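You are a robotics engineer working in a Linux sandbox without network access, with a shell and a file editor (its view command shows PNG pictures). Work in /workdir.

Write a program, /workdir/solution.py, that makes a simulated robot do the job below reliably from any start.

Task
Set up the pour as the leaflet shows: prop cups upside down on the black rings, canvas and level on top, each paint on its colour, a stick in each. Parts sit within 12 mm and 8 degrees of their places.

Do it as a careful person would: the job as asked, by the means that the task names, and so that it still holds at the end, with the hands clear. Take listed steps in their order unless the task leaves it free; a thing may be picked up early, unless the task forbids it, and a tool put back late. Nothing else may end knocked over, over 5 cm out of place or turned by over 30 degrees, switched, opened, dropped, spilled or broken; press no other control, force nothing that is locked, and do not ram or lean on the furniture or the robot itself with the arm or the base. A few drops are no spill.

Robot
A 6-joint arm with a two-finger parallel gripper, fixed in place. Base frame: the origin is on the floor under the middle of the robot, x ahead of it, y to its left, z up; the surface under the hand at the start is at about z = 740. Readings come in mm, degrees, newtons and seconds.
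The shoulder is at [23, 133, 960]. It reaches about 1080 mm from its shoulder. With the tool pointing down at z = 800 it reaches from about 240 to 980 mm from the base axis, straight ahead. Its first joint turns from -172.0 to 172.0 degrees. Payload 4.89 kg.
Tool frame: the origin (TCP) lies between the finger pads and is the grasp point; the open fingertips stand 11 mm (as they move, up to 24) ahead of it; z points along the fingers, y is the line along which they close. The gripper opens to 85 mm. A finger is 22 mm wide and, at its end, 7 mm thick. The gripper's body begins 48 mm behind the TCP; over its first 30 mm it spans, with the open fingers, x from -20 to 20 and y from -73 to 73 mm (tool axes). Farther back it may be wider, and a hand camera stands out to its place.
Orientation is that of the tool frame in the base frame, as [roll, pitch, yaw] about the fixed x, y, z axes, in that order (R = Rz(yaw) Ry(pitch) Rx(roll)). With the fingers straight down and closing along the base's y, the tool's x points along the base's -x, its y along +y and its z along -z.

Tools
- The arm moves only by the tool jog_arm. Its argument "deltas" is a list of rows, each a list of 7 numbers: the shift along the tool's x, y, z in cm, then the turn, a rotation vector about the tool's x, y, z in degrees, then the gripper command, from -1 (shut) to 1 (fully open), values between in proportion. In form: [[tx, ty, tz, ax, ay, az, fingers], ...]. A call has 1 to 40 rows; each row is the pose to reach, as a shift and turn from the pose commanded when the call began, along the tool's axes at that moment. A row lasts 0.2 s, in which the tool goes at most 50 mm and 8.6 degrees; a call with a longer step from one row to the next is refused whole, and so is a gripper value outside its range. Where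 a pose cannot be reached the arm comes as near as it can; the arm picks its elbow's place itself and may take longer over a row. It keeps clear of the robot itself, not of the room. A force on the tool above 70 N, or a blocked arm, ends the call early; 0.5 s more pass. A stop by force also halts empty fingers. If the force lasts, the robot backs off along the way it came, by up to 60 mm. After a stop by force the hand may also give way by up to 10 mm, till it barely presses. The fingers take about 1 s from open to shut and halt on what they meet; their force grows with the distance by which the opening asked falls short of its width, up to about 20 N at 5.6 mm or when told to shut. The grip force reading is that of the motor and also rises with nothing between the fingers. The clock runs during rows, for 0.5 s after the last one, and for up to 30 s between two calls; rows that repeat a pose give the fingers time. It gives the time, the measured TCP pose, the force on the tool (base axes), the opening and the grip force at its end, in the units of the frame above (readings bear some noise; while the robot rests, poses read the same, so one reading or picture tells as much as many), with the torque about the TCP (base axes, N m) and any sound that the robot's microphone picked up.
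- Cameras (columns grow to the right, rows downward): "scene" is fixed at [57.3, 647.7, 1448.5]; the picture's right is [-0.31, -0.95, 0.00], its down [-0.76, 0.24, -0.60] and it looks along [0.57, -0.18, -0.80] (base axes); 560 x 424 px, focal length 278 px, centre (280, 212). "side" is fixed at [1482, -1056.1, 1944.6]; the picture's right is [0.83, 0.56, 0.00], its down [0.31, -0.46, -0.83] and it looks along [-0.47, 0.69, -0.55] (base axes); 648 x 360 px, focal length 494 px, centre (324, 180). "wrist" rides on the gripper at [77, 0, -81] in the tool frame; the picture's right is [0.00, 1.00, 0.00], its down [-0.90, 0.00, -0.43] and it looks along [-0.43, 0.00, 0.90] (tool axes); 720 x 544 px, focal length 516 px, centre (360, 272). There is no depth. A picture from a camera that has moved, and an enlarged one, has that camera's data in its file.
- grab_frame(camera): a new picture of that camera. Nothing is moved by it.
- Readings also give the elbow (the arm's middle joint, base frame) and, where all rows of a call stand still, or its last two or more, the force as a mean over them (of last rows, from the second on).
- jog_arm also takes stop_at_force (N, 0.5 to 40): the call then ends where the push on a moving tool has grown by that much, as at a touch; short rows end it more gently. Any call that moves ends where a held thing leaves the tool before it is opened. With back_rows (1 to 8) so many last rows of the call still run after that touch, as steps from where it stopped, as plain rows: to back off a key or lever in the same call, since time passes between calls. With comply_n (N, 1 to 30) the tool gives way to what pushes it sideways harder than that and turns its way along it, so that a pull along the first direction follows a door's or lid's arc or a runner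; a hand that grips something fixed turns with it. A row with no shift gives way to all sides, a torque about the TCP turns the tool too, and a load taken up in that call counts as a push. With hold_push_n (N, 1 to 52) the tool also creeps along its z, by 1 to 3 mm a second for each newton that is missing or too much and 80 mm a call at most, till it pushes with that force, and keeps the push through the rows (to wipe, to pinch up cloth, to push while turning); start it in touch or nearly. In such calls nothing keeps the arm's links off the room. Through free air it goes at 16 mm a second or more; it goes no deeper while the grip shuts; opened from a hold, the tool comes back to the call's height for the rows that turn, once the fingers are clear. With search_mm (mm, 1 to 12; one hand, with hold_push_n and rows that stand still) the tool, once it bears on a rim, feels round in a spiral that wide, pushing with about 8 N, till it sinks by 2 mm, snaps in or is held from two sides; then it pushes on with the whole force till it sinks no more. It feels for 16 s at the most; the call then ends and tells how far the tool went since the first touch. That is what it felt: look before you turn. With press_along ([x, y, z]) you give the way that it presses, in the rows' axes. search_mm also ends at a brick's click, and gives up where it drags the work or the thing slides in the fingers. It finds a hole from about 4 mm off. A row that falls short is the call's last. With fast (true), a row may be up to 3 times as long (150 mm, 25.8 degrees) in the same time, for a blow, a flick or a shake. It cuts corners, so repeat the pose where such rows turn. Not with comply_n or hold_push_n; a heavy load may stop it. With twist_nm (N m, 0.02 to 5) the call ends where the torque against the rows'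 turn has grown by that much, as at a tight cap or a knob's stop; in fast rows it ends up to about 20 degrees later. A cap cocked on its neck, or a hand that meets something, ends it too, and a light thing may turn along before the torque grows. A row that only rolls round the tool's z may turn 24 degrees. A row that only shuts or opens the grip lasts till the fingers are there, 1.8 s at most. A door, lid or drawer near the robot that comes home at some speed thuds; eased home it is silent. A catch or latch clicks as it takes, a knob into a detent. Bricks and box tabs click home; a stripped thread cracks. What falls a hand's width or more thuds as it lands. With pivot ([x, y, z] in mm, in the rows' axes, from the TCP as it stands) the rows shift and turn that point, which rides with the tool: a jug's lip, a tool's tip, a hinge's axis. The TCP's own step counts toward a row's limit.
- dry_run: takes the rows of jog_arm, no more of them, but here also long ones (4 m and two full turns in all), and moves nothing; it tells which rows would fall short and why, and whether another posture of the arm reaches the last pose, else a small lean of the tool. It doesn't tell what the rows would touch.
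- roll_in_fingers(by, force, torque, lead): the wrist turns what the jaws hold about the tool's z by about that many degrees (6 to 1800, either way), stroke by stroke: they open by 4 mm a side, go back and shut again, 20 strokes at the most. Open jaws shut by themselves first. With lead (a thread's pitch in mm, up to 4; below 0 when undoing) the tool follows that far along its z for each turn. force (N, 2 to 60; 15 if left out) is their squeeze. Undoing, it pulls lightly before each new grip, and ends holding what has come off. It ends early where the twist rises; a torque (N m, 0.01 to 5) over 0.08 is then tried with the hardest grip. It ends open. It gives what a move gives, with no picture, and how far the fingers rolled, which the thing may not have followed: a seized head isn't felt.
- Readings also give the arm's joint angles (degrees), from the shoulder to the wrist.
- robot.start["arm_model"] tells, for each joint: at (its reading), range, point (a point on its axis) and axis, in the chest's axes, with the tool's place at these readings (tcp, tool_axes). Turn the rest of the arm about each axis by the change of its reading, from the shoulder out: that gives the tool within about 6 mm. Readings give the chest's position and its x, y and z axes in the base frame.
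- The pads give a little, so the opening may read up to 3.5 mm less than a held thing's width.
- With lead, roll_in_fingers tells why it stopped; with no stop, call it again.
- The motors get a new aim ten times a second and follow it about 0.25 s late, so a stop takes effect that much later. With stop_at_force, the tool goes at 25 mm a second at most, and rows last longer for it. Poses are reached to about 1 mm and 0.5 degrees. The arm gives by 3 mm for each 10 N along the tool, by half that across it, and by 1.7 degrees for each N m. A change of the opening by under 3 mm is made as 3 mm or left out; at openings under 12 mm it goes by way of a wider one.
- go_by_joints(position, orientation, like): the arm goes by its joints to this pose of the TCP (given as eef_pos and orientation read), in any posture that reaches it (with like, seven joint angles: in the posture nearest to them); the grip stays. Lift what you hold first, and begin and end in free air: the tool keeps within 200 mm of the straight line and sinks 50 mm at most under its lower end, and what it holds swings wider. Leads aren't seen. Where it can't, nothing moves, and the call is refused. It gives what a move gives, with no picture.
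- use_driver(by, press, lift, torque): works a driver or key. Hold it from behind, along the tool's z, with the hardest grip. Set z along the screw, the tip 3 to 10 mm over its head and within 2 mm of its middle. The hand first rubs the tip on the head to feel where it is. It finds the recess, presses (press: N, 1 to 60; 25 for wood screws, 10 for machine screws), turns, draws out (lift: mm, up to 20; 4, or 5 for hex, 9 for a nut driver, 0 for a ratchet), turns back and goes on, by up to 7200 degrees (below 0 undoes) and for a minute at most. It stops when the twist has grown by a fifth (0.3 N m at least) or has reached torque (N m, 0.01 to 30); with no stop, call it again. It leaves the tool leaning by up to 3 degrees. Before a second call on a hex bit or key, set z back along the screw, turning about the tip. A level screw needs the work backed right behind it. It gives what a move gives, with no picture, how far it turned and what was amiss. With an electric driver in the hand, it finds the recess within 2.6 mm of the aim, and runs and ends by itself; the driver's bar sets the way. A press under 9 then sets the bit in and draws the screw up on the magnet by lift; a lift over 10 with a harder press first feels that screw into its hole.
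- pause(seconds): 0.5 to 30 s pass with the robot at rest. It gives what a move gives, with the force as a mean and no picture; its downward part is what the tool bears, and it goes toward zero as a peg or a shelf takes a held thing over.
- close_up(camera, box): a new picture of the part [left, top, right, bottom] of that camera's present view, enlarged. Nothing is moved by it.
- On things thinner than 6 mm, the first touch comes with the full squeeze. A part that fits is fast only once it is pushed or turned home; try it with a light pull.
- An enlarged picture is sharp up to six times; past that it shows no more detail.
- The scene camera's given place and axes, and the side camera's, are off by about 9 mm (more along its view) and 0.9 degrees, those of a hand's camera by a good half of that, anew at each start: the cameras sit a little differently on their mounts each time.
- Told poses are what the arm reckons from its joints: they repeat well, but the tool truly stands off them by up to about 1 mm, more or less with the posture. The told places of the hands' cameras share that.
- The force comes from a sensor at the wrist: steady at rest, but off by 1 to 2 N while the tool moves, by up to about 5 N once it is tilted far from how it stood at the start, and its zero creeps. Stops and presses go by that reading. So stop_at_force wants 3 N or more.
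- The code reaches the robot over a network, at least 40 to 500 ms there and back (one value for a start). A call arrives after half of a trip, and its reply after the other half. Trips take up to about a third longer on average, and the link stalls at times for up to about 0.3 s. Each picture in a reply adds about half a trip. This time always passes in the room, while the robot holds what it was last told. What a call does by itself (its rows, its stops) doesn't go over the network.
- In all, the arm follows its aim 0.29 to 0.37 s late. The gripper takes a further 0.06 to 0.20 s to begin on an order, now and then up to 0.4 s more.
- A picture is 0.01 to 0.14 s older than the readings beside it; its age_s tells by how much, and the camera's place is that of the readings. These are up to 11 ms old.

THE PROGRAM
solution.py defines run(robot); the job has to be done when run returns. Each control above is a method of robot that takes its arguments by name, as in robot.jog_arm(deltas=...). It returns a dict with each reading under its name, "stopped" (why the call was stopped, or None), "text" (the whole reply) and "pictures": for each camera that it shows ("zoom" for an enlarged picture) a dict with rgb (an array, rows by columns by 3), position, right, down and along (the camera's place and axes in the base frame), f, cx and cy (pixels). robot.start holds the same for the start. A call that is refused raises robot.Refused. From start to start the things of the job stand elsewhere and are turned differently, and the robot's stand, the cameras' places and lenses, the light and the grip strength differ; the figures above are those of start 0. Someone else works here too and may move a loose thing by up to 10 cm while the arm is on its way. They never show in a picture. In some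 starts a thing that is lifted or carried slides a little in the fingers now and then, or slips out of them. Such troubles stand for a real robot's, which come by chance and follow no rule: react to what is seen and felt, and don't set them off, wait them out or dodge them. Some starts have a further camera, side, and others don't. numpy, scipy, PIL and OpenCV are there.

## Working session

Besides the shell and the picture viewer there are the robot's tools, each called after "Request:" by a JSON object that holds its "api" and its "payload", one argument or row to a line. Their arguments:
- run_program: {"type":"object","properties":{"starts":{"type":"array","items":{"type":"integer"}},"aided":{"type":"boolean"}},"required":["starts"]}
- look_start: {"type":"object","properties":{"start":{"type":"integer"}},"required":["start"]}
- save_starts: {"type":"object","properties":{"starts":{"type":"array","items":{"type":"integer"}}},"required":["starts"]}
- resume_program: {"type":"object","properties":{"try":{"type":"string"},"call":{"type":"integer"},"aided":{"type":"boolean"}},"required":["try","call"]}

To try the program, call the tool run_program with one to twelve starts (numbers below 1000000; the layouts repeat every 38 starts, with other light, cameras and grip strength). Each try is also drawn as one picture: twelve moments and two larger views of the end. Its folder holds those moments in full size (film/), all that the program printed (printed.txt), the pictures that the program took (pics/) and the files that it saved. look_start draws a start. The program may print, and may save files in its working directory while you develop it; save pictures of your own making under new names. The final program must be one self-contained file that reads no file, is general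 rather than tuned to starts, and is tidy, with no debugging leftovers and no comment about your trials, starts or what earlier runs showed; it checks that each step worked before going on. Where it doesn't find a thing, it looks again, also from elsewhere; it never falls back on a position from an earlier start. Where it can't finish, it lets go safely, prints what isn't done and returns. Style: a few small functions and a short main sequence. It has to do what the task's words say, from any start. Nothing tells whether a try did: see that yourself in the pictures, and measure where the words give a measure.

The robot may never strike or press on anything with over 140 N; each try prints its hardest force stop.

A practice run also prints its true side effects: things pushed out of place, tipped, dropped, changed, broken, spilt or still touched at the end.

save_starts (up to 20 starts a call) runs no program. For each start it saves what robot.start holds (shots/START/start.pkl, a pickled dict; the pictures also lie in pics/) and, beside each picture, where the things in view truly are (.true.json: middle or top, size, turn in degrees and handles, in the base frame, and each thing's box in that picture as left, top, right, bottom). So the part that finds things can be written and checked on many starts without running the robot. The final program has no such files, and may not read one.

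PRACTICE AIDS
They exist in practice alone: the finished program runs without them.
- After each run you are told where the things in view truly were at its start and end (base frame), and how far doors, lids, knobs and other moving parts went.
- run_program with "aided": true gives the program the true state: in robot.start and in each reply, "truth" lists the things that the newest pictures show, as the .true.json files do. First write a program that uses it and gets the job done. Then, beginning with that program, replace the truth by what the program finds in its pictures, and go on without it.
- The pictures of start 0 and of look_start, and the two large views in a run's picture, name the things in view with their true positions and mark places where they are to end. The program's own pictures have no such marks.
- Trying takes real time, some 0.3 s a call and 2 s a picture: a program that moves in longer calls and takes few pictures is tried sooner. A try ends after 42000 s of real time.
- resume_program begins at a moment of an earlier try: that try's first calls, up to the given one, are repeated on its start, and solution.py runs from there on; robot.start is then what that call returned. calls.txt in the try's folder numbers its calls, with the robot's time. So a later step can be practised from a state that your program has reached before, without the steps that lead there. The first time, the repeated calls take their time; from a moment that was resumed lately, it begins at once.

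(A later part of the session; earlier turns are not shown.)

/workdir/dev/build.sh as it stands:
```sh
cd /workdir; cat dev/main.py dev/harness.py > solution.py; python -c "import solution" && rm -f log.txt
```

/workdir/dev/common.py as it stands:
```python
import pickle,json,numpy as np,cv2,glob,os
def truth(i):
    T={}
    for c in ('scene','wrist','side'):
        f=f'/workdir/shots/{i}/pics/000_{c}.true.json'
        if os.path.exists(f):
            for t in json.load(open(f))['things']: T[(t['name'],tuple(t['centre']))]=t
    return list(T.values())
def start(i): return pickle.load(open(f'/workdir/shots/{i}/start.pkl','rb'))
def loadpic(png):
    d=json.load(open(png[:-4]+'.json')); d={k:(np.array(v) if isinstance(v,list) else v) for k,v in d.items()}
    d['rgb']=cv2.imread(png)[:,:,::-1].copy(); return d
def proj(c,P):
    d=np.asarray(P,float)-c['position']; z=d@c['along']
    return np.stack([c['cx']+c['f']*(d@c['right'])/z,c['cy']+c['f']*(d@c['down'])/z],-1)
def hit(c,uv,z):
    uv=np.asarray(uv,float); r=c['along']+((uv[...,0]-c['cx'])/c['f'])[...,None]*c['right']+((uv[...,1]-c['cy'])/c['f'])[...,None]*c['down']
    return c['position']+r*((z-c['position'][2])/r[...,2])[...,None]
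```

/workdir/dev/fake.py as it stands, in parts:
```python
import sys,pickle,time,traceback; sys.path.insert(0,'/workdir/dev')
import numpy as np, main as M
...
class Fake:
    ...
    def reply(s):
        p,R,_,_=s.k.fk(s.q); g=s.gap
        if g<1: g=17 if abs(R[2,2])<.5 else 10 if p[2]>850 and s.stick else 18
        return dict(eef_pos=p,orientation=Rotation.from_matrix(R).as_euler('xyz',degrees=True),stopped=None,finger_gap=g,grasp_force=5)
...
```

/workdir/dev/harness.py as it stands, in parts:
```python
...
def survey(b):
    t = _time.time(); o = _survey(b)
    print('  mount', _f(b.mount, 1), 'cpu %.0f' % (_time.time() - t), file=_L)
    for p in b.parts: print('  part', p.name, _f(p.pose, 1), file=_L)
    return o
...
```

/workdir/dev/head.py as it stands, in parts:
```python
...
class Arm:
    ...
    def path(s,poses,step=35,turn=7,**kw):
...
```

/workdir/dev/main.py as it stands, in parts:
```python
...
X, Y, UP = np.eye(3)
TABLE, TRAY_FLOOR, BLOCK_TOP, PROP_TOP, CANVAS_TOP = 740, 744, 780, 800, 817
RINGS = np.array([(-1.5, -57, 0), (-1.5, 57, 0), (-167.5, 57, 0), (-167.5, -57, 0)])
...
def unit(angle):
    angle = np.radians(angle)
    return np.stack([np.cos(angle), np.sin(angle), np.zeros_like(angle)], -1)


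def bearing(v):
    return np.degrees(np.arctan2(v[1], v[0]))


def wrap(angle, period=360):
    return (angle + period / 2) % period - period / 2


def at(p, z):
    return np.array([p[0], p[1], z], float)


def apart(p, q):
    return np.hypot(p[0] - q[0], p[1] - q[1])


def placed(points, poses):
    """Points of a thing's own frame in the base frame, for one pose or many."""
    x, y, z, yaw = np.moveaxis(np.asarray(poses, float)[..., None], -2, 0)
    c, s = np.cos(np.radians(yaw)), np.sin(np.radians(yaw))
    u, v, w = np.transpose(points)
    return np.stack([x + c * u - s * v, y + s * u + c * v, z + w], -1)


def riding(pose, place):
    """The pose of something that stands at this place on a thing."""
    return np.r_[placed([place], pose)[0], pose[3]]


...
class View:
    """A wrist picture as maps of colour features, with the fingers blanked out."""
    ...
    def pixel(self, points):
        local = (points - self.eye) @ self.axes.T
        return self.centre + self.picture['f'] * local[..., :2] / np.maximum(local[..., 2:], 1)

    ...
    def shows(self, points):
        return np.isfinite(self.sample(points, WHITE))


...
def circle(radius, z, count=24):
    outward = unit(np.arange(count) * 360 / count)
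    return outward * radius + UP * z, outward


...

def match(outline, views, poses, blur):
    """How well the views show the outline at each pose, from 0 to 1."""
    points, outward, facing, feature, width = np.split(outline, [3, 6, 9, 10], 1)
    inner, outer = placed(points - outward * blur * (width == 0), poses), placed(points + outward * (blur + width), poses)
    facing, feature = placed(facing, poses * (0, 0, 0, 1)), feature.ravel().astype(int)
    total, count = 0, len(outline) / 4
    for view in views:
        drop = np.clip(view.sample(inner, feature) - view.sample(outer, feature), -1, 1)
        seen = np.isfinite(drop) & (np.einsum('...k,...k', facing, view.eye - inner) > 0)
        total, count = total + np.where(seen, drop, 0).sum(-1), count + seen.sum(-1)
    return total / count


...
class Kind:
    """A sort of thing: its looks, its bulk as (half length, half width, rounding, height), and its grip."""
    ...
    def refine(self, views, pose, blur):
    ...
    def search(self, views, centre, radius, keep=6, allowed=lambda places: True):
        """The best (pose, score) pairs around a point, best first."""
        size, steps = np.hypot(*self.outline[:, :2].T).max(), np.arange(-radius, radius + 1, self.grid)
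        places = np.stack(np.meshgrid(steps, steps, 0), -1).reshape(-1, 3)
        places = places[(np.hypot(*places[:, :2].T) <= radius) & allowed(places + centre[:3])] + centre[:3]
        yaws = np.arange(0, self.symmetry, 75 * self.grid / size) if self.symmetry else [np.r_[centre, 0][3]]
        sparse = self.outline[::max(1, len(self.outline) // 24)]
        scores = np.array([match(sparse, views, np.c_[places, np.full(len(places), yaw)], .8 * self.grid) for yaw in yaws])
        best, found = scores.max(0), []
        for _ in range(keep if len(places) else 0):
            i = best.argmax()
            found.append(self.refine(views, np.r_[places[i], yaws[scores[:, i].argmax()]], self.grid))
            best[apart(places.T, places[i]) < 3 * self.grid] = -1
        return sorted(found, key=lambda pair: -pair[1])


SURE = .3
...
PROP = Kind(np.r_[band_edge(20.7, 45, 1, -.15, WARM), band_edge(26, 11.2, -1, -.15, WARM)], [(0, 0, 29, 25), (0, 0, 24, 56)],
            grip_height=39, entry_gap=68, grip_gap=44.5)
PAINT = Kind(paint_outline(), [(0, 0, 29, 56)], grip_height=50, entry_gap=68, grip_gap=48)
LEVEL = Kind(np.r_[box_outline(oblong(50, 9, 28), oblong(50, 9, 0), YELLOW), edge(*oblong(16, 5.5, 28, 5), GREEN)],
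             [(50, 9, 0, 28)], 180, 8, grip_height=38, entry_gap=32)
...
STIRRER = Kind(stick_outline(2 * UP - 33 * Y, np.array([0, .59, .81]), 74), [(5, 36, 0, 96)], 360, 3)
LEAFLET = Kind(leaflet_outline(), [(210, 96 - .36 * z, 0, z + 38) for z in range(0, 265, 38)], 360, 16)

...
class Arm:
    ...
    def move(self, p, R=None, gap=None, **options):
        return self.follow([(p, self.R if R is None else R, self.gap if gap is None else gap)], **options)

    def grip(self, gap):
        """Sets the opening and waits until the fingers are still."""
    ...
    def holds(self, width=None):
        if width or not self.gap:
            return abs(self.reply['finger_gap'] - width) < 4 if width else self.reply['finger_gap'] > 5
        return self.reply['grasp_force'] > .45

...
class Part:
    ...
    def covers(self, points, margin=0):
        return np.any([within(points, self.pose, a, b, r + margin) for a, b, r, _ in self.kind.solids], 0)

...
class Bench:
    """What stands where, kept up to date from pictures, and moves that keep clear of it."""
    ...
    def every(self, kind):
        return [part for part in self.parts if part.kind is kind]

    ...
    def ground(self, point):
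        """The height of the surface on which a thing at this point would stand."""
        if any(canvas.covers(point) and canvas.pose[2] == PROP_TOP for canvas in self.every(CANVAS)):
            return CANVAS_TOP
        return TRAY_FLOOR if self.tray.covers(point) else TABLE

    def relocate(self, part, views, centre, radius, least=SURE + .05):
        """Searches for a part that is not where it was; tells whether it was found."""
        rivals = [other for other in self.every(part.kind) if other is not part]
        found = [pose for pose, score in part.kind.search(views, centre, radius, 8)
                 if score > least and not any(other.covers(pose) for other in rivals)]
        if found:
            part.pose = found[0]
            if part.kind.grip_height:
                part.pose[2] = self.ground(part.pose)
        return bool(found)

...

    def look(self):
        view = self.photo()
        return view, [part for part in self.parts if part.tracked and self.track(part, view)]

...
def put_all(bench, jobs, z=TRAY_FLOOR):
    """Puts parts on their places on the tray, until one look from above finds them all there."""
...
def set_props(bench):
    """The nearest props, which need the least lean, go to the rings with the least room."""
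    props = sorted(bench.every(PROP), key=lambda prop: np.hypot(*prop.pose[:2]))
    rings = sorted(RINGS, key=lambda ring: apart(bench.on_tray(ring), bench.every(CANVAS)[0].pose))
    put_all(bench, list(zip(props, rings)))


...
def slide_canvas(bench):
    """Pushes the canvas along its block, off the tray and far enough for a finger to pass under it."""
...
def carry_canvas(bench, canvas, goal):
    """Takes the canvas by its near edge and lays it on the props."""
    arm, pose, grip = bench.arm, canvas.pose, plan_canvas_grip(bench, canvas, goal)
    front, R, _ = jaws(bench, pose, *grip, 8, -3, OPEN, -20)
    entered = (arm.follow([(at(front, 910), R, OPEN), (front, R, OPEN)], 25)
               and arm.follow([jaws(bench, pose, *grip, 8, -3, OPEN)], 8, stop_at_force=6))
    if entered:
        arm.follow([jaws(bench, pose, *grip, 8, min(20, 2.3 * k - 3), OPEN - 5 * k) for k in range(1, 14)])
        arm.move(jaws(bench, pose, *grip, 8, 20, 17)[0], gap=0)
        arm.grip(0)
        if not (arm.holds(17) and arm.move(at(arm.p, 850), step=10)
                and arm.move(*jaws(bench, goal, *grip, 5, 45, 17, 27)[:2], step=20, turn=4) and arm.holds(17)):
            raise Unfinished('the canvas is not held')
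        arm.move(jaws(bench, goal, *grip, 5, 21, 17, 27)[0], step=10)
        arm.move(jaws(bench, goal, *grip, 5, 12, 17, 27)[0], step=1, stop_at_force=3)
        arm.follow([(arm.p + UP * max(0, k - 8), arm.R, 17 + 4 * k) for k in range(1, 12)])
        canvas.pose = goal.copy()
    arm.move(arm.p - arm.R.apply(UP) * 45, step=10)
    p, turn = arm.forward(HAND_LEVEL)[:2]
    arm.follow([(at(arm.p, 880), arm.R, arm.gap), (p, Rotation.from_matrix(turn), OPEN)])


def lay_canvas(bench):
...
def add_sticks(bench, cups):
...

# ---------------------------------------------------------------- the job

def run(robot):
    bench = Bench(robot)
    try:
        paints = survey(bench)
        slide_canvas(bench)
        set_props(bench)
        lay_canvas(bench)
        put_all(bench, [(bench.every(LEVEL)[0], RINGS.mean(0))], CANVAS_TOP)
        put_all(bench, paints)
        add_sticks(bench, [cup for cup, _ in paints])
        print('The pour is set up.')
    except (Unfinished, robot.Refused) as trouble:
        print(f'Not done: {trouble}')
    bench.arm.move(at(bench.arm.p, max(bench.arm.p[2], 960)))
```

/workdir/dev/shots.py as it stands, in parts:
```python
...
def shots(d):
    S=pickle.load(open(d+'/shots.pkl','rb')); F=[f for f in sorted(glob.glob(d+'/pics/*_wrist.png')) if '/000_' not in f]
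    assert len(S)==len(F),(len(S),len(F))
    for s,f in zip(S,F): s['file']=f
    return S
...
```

View /tmp/t.png

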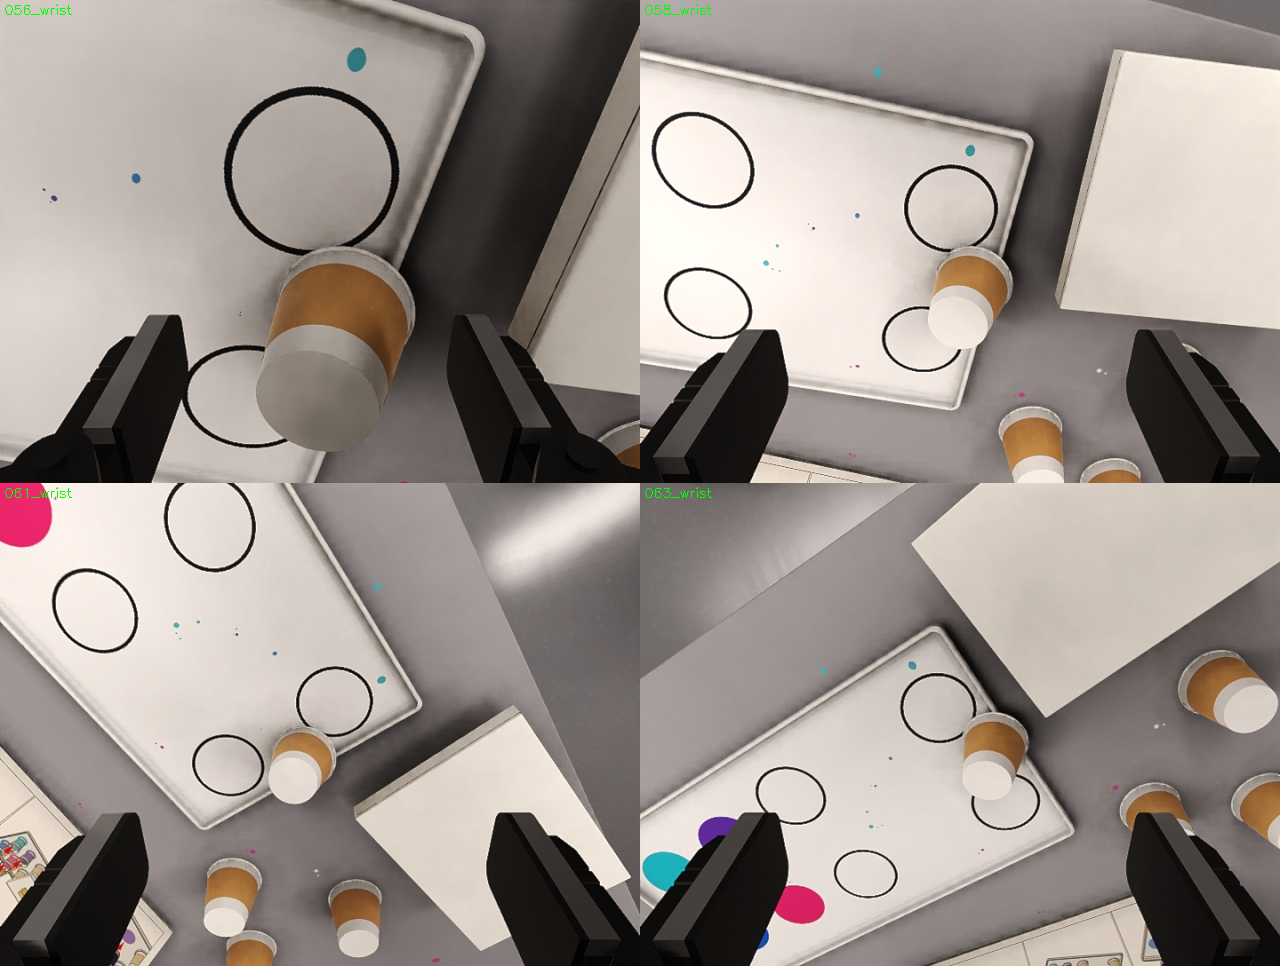

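```bash
cd /workdir; cat > dev/canv.py <<'E'
import sys,re,glob,numpy as np
sys.path.insert(0,'dev'); from main import *
def vec(l,k=0): return np.array(re.findall(r'\[([^]]*)\]',l)[k].split(),float)
for d in sorted(sum([glob.glob('/workdir/runs/%s*'%a) for a in sys.argv[1:]],[])):
    L=open(d+'/log.txt').read().split('\n'); tray=None; o=[]
    for i,l in enumerate(L):
        if 'part tray' in l or 'saw tray' in l: tray=vec(l)
        if 'DRY' in l and 'every row' in l: o.append('dry%d'%sum('DRY' in x for x in L[max(0,i-8):i+1]))
        if 'saw canvas' in l and vec(l)[2]>790:
            c=vec(l); g=riding(tray,RINGS.mean(0)); aw=bearing(tray)+wrap(tray[3]+90-bearing(tray),180)
            o.append('away %.1f left %.1f yaw %.1f s%s'%((c-g)[:3]@unit(aw),(c-g)[:3]@unit(aw+90),wrap(c[3]-g[3],180),re.search(r' s([\d.]+)',l).group(1)))
        if 'carry_canvas' in l and 'jog11' in l: o.append('z%d'%vec(l)[2])
    print(d[-8:],' | '.join(o))
E
python dev/canv.py 023 024
```

```text
start100 dry1 | away 13.2 left 0.8 yaw 3.1 s0.46 | dry1 | z844 | away 1.0 left 1.4 yaw -0.3 s0.48
start101 dry3 | z821 | away 6.5 left -1.6 yaw 0.8 s0.44
start102 dry4 | z820 | away 4.7 left -1.0 yaw 0.8 s0.43
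start103 dry1 | z820 | away 7.4 left -2.1 yaw 0.6 s0.44 | dry1 | z821 | away 1.1 left 0.2 yaw 0.1 s0.45
start104 dry1 | z822 | away 5.2 left -2.7 yaw 0.5 s0.50
start105 dry1 | away 5.6 left -1.7 yaw 0.7 s0.45
start106 dry4 | away 4.5 left -1.7 yaw 0.6 s0.46
start107 dry1 | away 8.2 left -0.1 yaw 0.9 s0.50 | dry1 | z820 | away 2.4 left 0.7 yaw -0.7 s0.45
start108 dry3 | away 4.9 left -1.1 yaw -0.1 s0.48
start109 dry1 | away 6.5 left -0.7 yaw 0.5 s0.47
start110 dry3 | away 6.9 left -1.8 yaw 0.3 s0.48 | dry1 | z843 | z821 | away 1.6 left 0.2 yaw -1.2 s0.45
start111 dry1 | z821 | away 6.5 left -0.8 yaw 0.0 s0.46
start112 dry1 | away 6.8 left 0.3 yaw 0.6 s0.47
start113 
```

```bash
cd /workdir; cat > dev/rl.py <<'E'
import sys,re,glob,json; sys.path.insert(0,'/workdir/dev')
import numpy as np,cv2
from main import *
from common import loadpic
np.set_printoptions(precision=1,suppress=True,linewidth=200)
def vec(l,k=0): return np.array(re.findall(r'\[([^]]*)\]',l)[k].split(),float)
class Run:
    def __init__(s,name):
        s.d=glob.glob('/workdir/runs/'+name)[0]; s.L=open(s.d+'/log.txt').read().split('\n')
        s.mount=[vec(l) for l in s.L if l.startswith('  mount')][0]
        files=sorted(f for f in glob.glob(s.d+'/pics/*_wrist.png') if '000_' not in f); s.pics={}; gap=85; k=0
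        for l in s.L:
            m=re.search(r' g([\d.]+)/',l)
            if m: gap=float(m.group(1))
            if ' PIC ' in l and k<len(files): s.pics[int(l.split()[0])]=(files[k],gap,l); k+=1
    def view(s,n): f,g,_=s.pics[n]; return View(loadpic(f),g,s.mount)
    def file(s,n): return s.pics[n][0]
    def parts(s): return [(l[7:l.index('[')-1],vec(l)) for l in s.L if l.startswith('  part')]
def draw(v,items,im=None):
    im=v.picture['rgb'][:,:,::-1].copy() if im is None else im
    for outline,pose in items:
        P=placed(outline[:,:3],pose); F=placed(outline[:,6:9],pose*(0,0,0,1))
        for p,f,u in zip(P,F,v.pixel(P)):
            if f@(v.eye-p)>0: cv2.circle(im,tuple(int(round(x)) for x in np.clip(u,-9,9999)),2,(0,255,0),-1)
    return im
def tile(ims,cols=2,w=640,out='/tmp/t.png'):
    ims=[cv2.resize(i,(w,int(w*i.shape[0]/i.shape[1])),interpolation=cv2.INTER_AREA) for i in ims]
    while len(ims)%cols: ims.append(ims[0]*0)
    cv2.imwrite(out,np.vstack([np.hstack(ims[j:j+cols]) for j in range(0,len(ims),cols)]))
E
cat > /tmp/p.py <<'E'
import sys; sys.path.insert(0,'/workdir/dev')
from rl import *
r=Run('024_start113')
def tipped(outline,angle,rise):
    R=Rotation.from_euler('y',angle,degrees=True); pts,o,f,rest=np.split(outline,[3,6,9],1)
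    return np.c_[R.apply(pts-28*UP)+rise*UP,R.apply(o),R.apply(f),rest]
for n in (43,45,47,49):
    v=r.view(n)
    for a in (0,8,12,16,20):
        k=Kind(tipped(PROP.outline,a,28+a*.45),symmetry=360)
        p,s=k.search([v],np.array([338,541,744,0.]),130,8)[0]; print(n,a,p,'%.2f'%s,end=' | ')
    print()
E
python /tmp/p.py
```

```text
43 0 [353.2 568.1 744.  286.1] 0.32 | 43 8 [349.9 562.6 744.   46.3] 0.28 | 43 12 [346.9 570.9 744.  101.3] 0.28 | 43 16 [345.  566.5 744.  338.3] 0.28 | 43 20 [344.8 568.5 744.  321.2] 0.31 | 
45 0 [349.  573.3 744.  248. ] 0.28 | 45 8 [350.3 568.1 744.  324.5] 0.37 | 45 12 [351.8 558.7 744.   81.7] 0.25 | 45 16 [346.4 567.6 744.  330.6] 0.35 | 45 20 [345.1 568.4 744.  323.6] 0.32 | 
47 0 [353.4 567.9 744.   18.9] 0.26 | 47 8 [349.5 571.2 744.  322.5] 0.28 | 47 12 [358.3 561.6 744.  142.9] 0.24 | 47 16 [347.9 566.2 744.  346.1] 0.28 | 47 20 [347.6 567.8 744.  330.3] 0.27 | 
49 0 [354.9 567.5 744.  280.5] 0.25 | 49 8 [349.9 569.1 744.  323.3] 0.36 | 49 12 [346.9 568.1 744.  341.5] 0.35 | 49 16 [344.1 567.7 744.  -14.7] 0.32 | 49 20 [345.7 572.8 744.  305. ] 0.34 | 
```

```bash
cd /workdir; cat >> /tmp/p.py <<'E'
from scipy.optimize import minimize
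vs=[r.view(n) for n in (43,45,47,49)]
def f(x): return -match(tipped(PROP.outline,x[0],x[1]),vs,np.array([x[2],x[3],744,x[4]]),2)
best=min((minimize(f,[a,33,349,571,320],method='Nelder-Mead',options=dict(initial_simplex=np.r_[[[a,33,349,571,320]],[a,33,349,571,320]+np.diag([3,2,2,2,20])])) for a in (6,10,14,18)),key=lambda o:o.fun)
print(best.x,best.fun); x=best.x
print([match(tipped(PROP.outline,x[0],x[1]),[v],np.array([x[2],x[3],744,x[4]]),2) for v in vs])
tile([draw(v,[(tipped(PROP.outline,x[0],x[1]),np.array([x[2],x[3],744,x[4]]))]) for v in vs[:2]])
E
python /tmp/p.py | tail -2
```

```text
[ 12.5  30.1 349.6 570.7 316.9] -0.6854728698730469
[np.float64(0.5276351816513959), np.float64(0.5707785288492838), np.float64(0.4434815456992702), np.float64(0.5279497849313837)]
```

View /tmp/t.png

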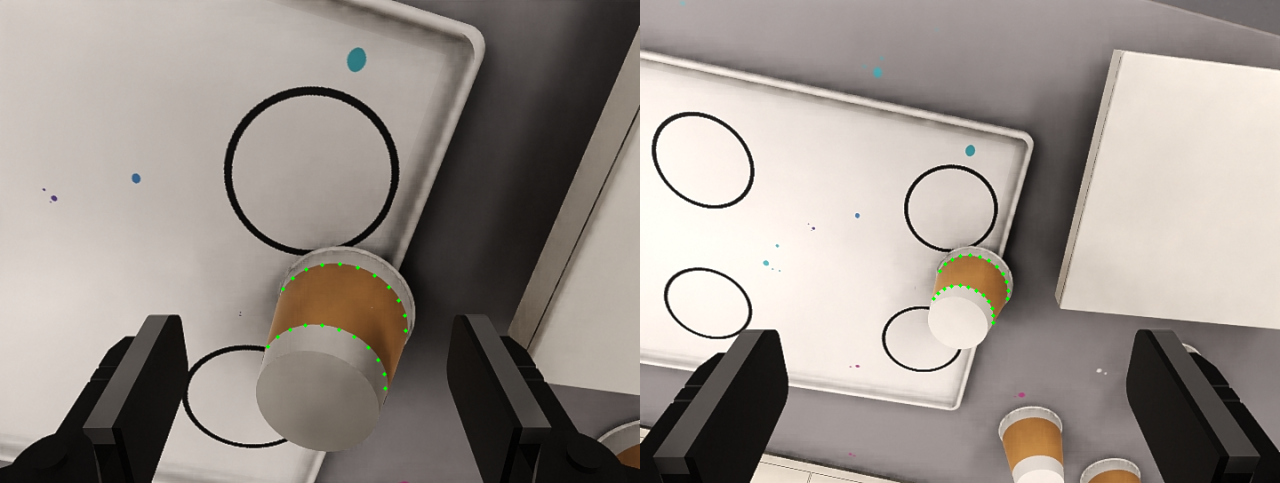

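```bash
cd /workdir; cat > dev/ed.py <<'E'
class Ed:
    def __init__(s,f='/workdir/dev/main.py'): s.f=f; s.s=open(f).read()
    def __call__(s,a,b):
        assert s.s.count(a)==1,(s.s.count(a),a); s.s=s.s.replace(a,b)
    def between(s,a,z,b):
        assert s.s.count(a)==1,(s.s.count(a),a); i=s.s.index(a); j=s.s.index(z,i+1); s.s=s.s[:i]+b+s.s[j:]
    def save(s): open(s.f,'w').write(s.s)
E
python - <<'E'
import sys; sys.path.insert(0,'dev'); from ed import Ed
rep=Ed()
rep('''        best, found = scores.max(0), []
        for _ in range(keep if len(places) else 0):
            i = best.argmax()
            found.append(self.refine(views, np.r_[places[i], yaws[scores[:, i].argmax()]], self.grid))
            best[apart(places.T, places[i]) < 3 * self.grid] = -1
''','''        found = []
        for _ in range(keep if len(places) else 0):
            j, i = np.unravel_index(scores.argmax(), scores.shape)
            found.append(self.refine(views, np.r_[places[i], yaws[j]], self.grid))
            scores[np.ix_(abs(wrap(yaws - yaws[j])) < 25, apart(places.T, places[i]) < 3 * self.grid)] = -1
''')
rep("if self.symmetry else [np.r_[centre, 0][3]]","if self.symmetry else np.r_[centre, 0][3:4]")
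rep.save()
E
cat > /tmp/p.py <<'E'
import sys; sys.path.insert(0,'/workdir/dev')
from rl import *
r=Run('024_start113')
def tipped(outline,angle,rise):
    R=Rotation.from_euler('y',angle,degrees=True); pts,o,f,rest=np.split(outline,[3,6,9],1)
    return np.c_[R.apply(pts-28*UP)+rise*UP,R.apply(o),R.apply(f),rest]
for n in (43,45,47,49):
    v=r.view(n)
    for a in (8,11,14,18):
        k=Kind(tipped(PROP.outline,a,32),symmetry=360)
        p,s=k.search([v],np.array([338,541,744,0.]),130,12)[0]; print(n,a,p,'%.2f'%s,end=' | ')
    print()
E
python /tmp/p.py
```

```text
43 8 [349.8 568.6 744.  307.6] 0.41 | 43 11 [348.7 569.4 744.  319.1] 0.53 | 43 14 [348.6 569.8 744.  316.3] 0.57 | 43 18 [346.3 570.1 744.  327.9] 0.37 | 
45 8 [350.2 567.8 744.  324.7] 0.37 | 45 11 [349.5 569.4 744.  318.6] 0.51 | 45 14 [349.4 570.  744.  313.4] 0.54 | 45 18 [348.6 571.7 744.  310.3] 0.37 | 
47 8 [350.4 565.7 744.    3.5] 0.29 | 47 11 [350.  570.  744.  316.8] 0.40 | 47 14 [349.8 570.3 744.  315.9] 0.45 | 47 18 [351.4 569.8 744.  320.6] 0.28 | 
49 8 [349.5 568.4 744.  332.8] 0.37 | 49 11 [349.1 570.6 744.  314.8] 0.51 | 49 14 [348.9 571.  744.  311.3] 0.54 | 49 18 [348.4 572.8 744.  306.3] 0.39 | 
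```

```bash
cd /workdir; python - <<'E'
import sys; sys.path.insert(0,'dev'); from ed import Ed
rep=Ed()
rep('''def match(outline, views, poses, blur):''','''def tipped(outline, angle, height):
    """A cup's outline tipped about its middle, which comes to that height."""
    turn = Rotation.from_euler('Y', angle, degrees=True)
    points, outward, facing, rest = np.split(outline, [3, 6, 9], 1)
    return np.c_[turn.apply(points - 28 * UP) + height * UP, turn.apply(outward), turn.apply(facing), rest]


def match(outline, views, poses, blur):''')
rep('''LEAFLET = Kind(''','''PERCHED = {kind: [Kind(tipped(kind.outline, angle, 31), symmetry=360) for angle in (10, 15, 20)] for kind in (PROP, PAINT)}
LEAFLET = Kind(''')
rep.between('    def relocate(self','    def look(self','''    def relocate(self, part, views, centre, radius, least=None):
        """Searches for a part, also tilted on the tray's lip unless it has a score to beat; tells whether it was found."""
        rivals = [other for other in self.every(part.kind) if other is not part]
        for kind in [part.kind] + ([] if least else PERCHED.get(part.kind, [])):
            for pose, score in kind.search(views, centre, radius, 12):
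                if score > (least or SURE + .05) and not any(other.covers(pose) for other in rivals):
                    part.pose = at(pose, self.ground(pose)).tolist() + [pose[3]] if part.kind.grip_height else pose
                    part.pose = np.array(part.pose)
                    return True
        return False

    def track(self, part, view):
        """Updates the pose of a part that the view should show; tells whether it was seen."""
        if view.shows(placed(part.kind.outline[:, :3], part.pose)).mean() < .7:
            return False
        pose, score = part.kind.refine([view], part.pose, 4)
        if score < SURE:
            return self.relocate(part, [view], part.pose, 130)
        part.pose = pose
        self.relocate(part, [view], pose, 130, score + .1)
        return True

''')
rep('''                    part.pose = at(pose, self.ground(pose)).tolist() + [pose[3]] if part.kind.grip_height else pose
                    part.pose = np.array(part.pose)
''','''                    part.pose = np.r_[at(pose, self.ground(pose) if part.kind.grip_height else pose[2]), pose[3]]
''')
rep.s=rep.s.replace(', 17, 27)',', 17, 22)')
rep.between('# ---------------------------------------------------------------- the job','    bench.arm.move(at(bench.arm.p, max(bench.arm.p[2], 960)))','''# ---------------------------------------------------------------- the job

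def withdraw(arm):
    """Sets down whatever is still held and takes the hand clear."""
    if arm.gap < 55 and arm.holds():
        arm.move(at(arm.p, TABLE + 25), step=5, stop_at_force=3)
        arm.grip(arm.reply['finger_gap'] + 20)
    arm.move(arm.p - arm.R.apply(UP) * 50, step=15)
    arm.move(at(arm.p * .9, max(arm.p[2], 1000)))


def run(robot):
    bench = Bench(robot)
    try:
        paints = survey(bench)
        slide_canvas(bench)
        set_props(bench)
        lay_canvas(bench)
        put_all(bench, [(bench.every(LEVEL)[0], RINGS.mean(0))], CANVAS_TOP)
        put_all(bench, paints)
        add_sticks(bench, [cup for cup, _ in paints])
        print('The pour is set up.')
    except (Unfinished, robot.Refused) as trouble:
        print(f'Not done: {trouble}')
''')
rep('    bench.arm.move(at(bench.arm.p, max(bench.arm.p[2], 960)))','    withdraw(bench.arm)')
rep.save()
E
bash dev/build.sh
```

```text
(no output)
```

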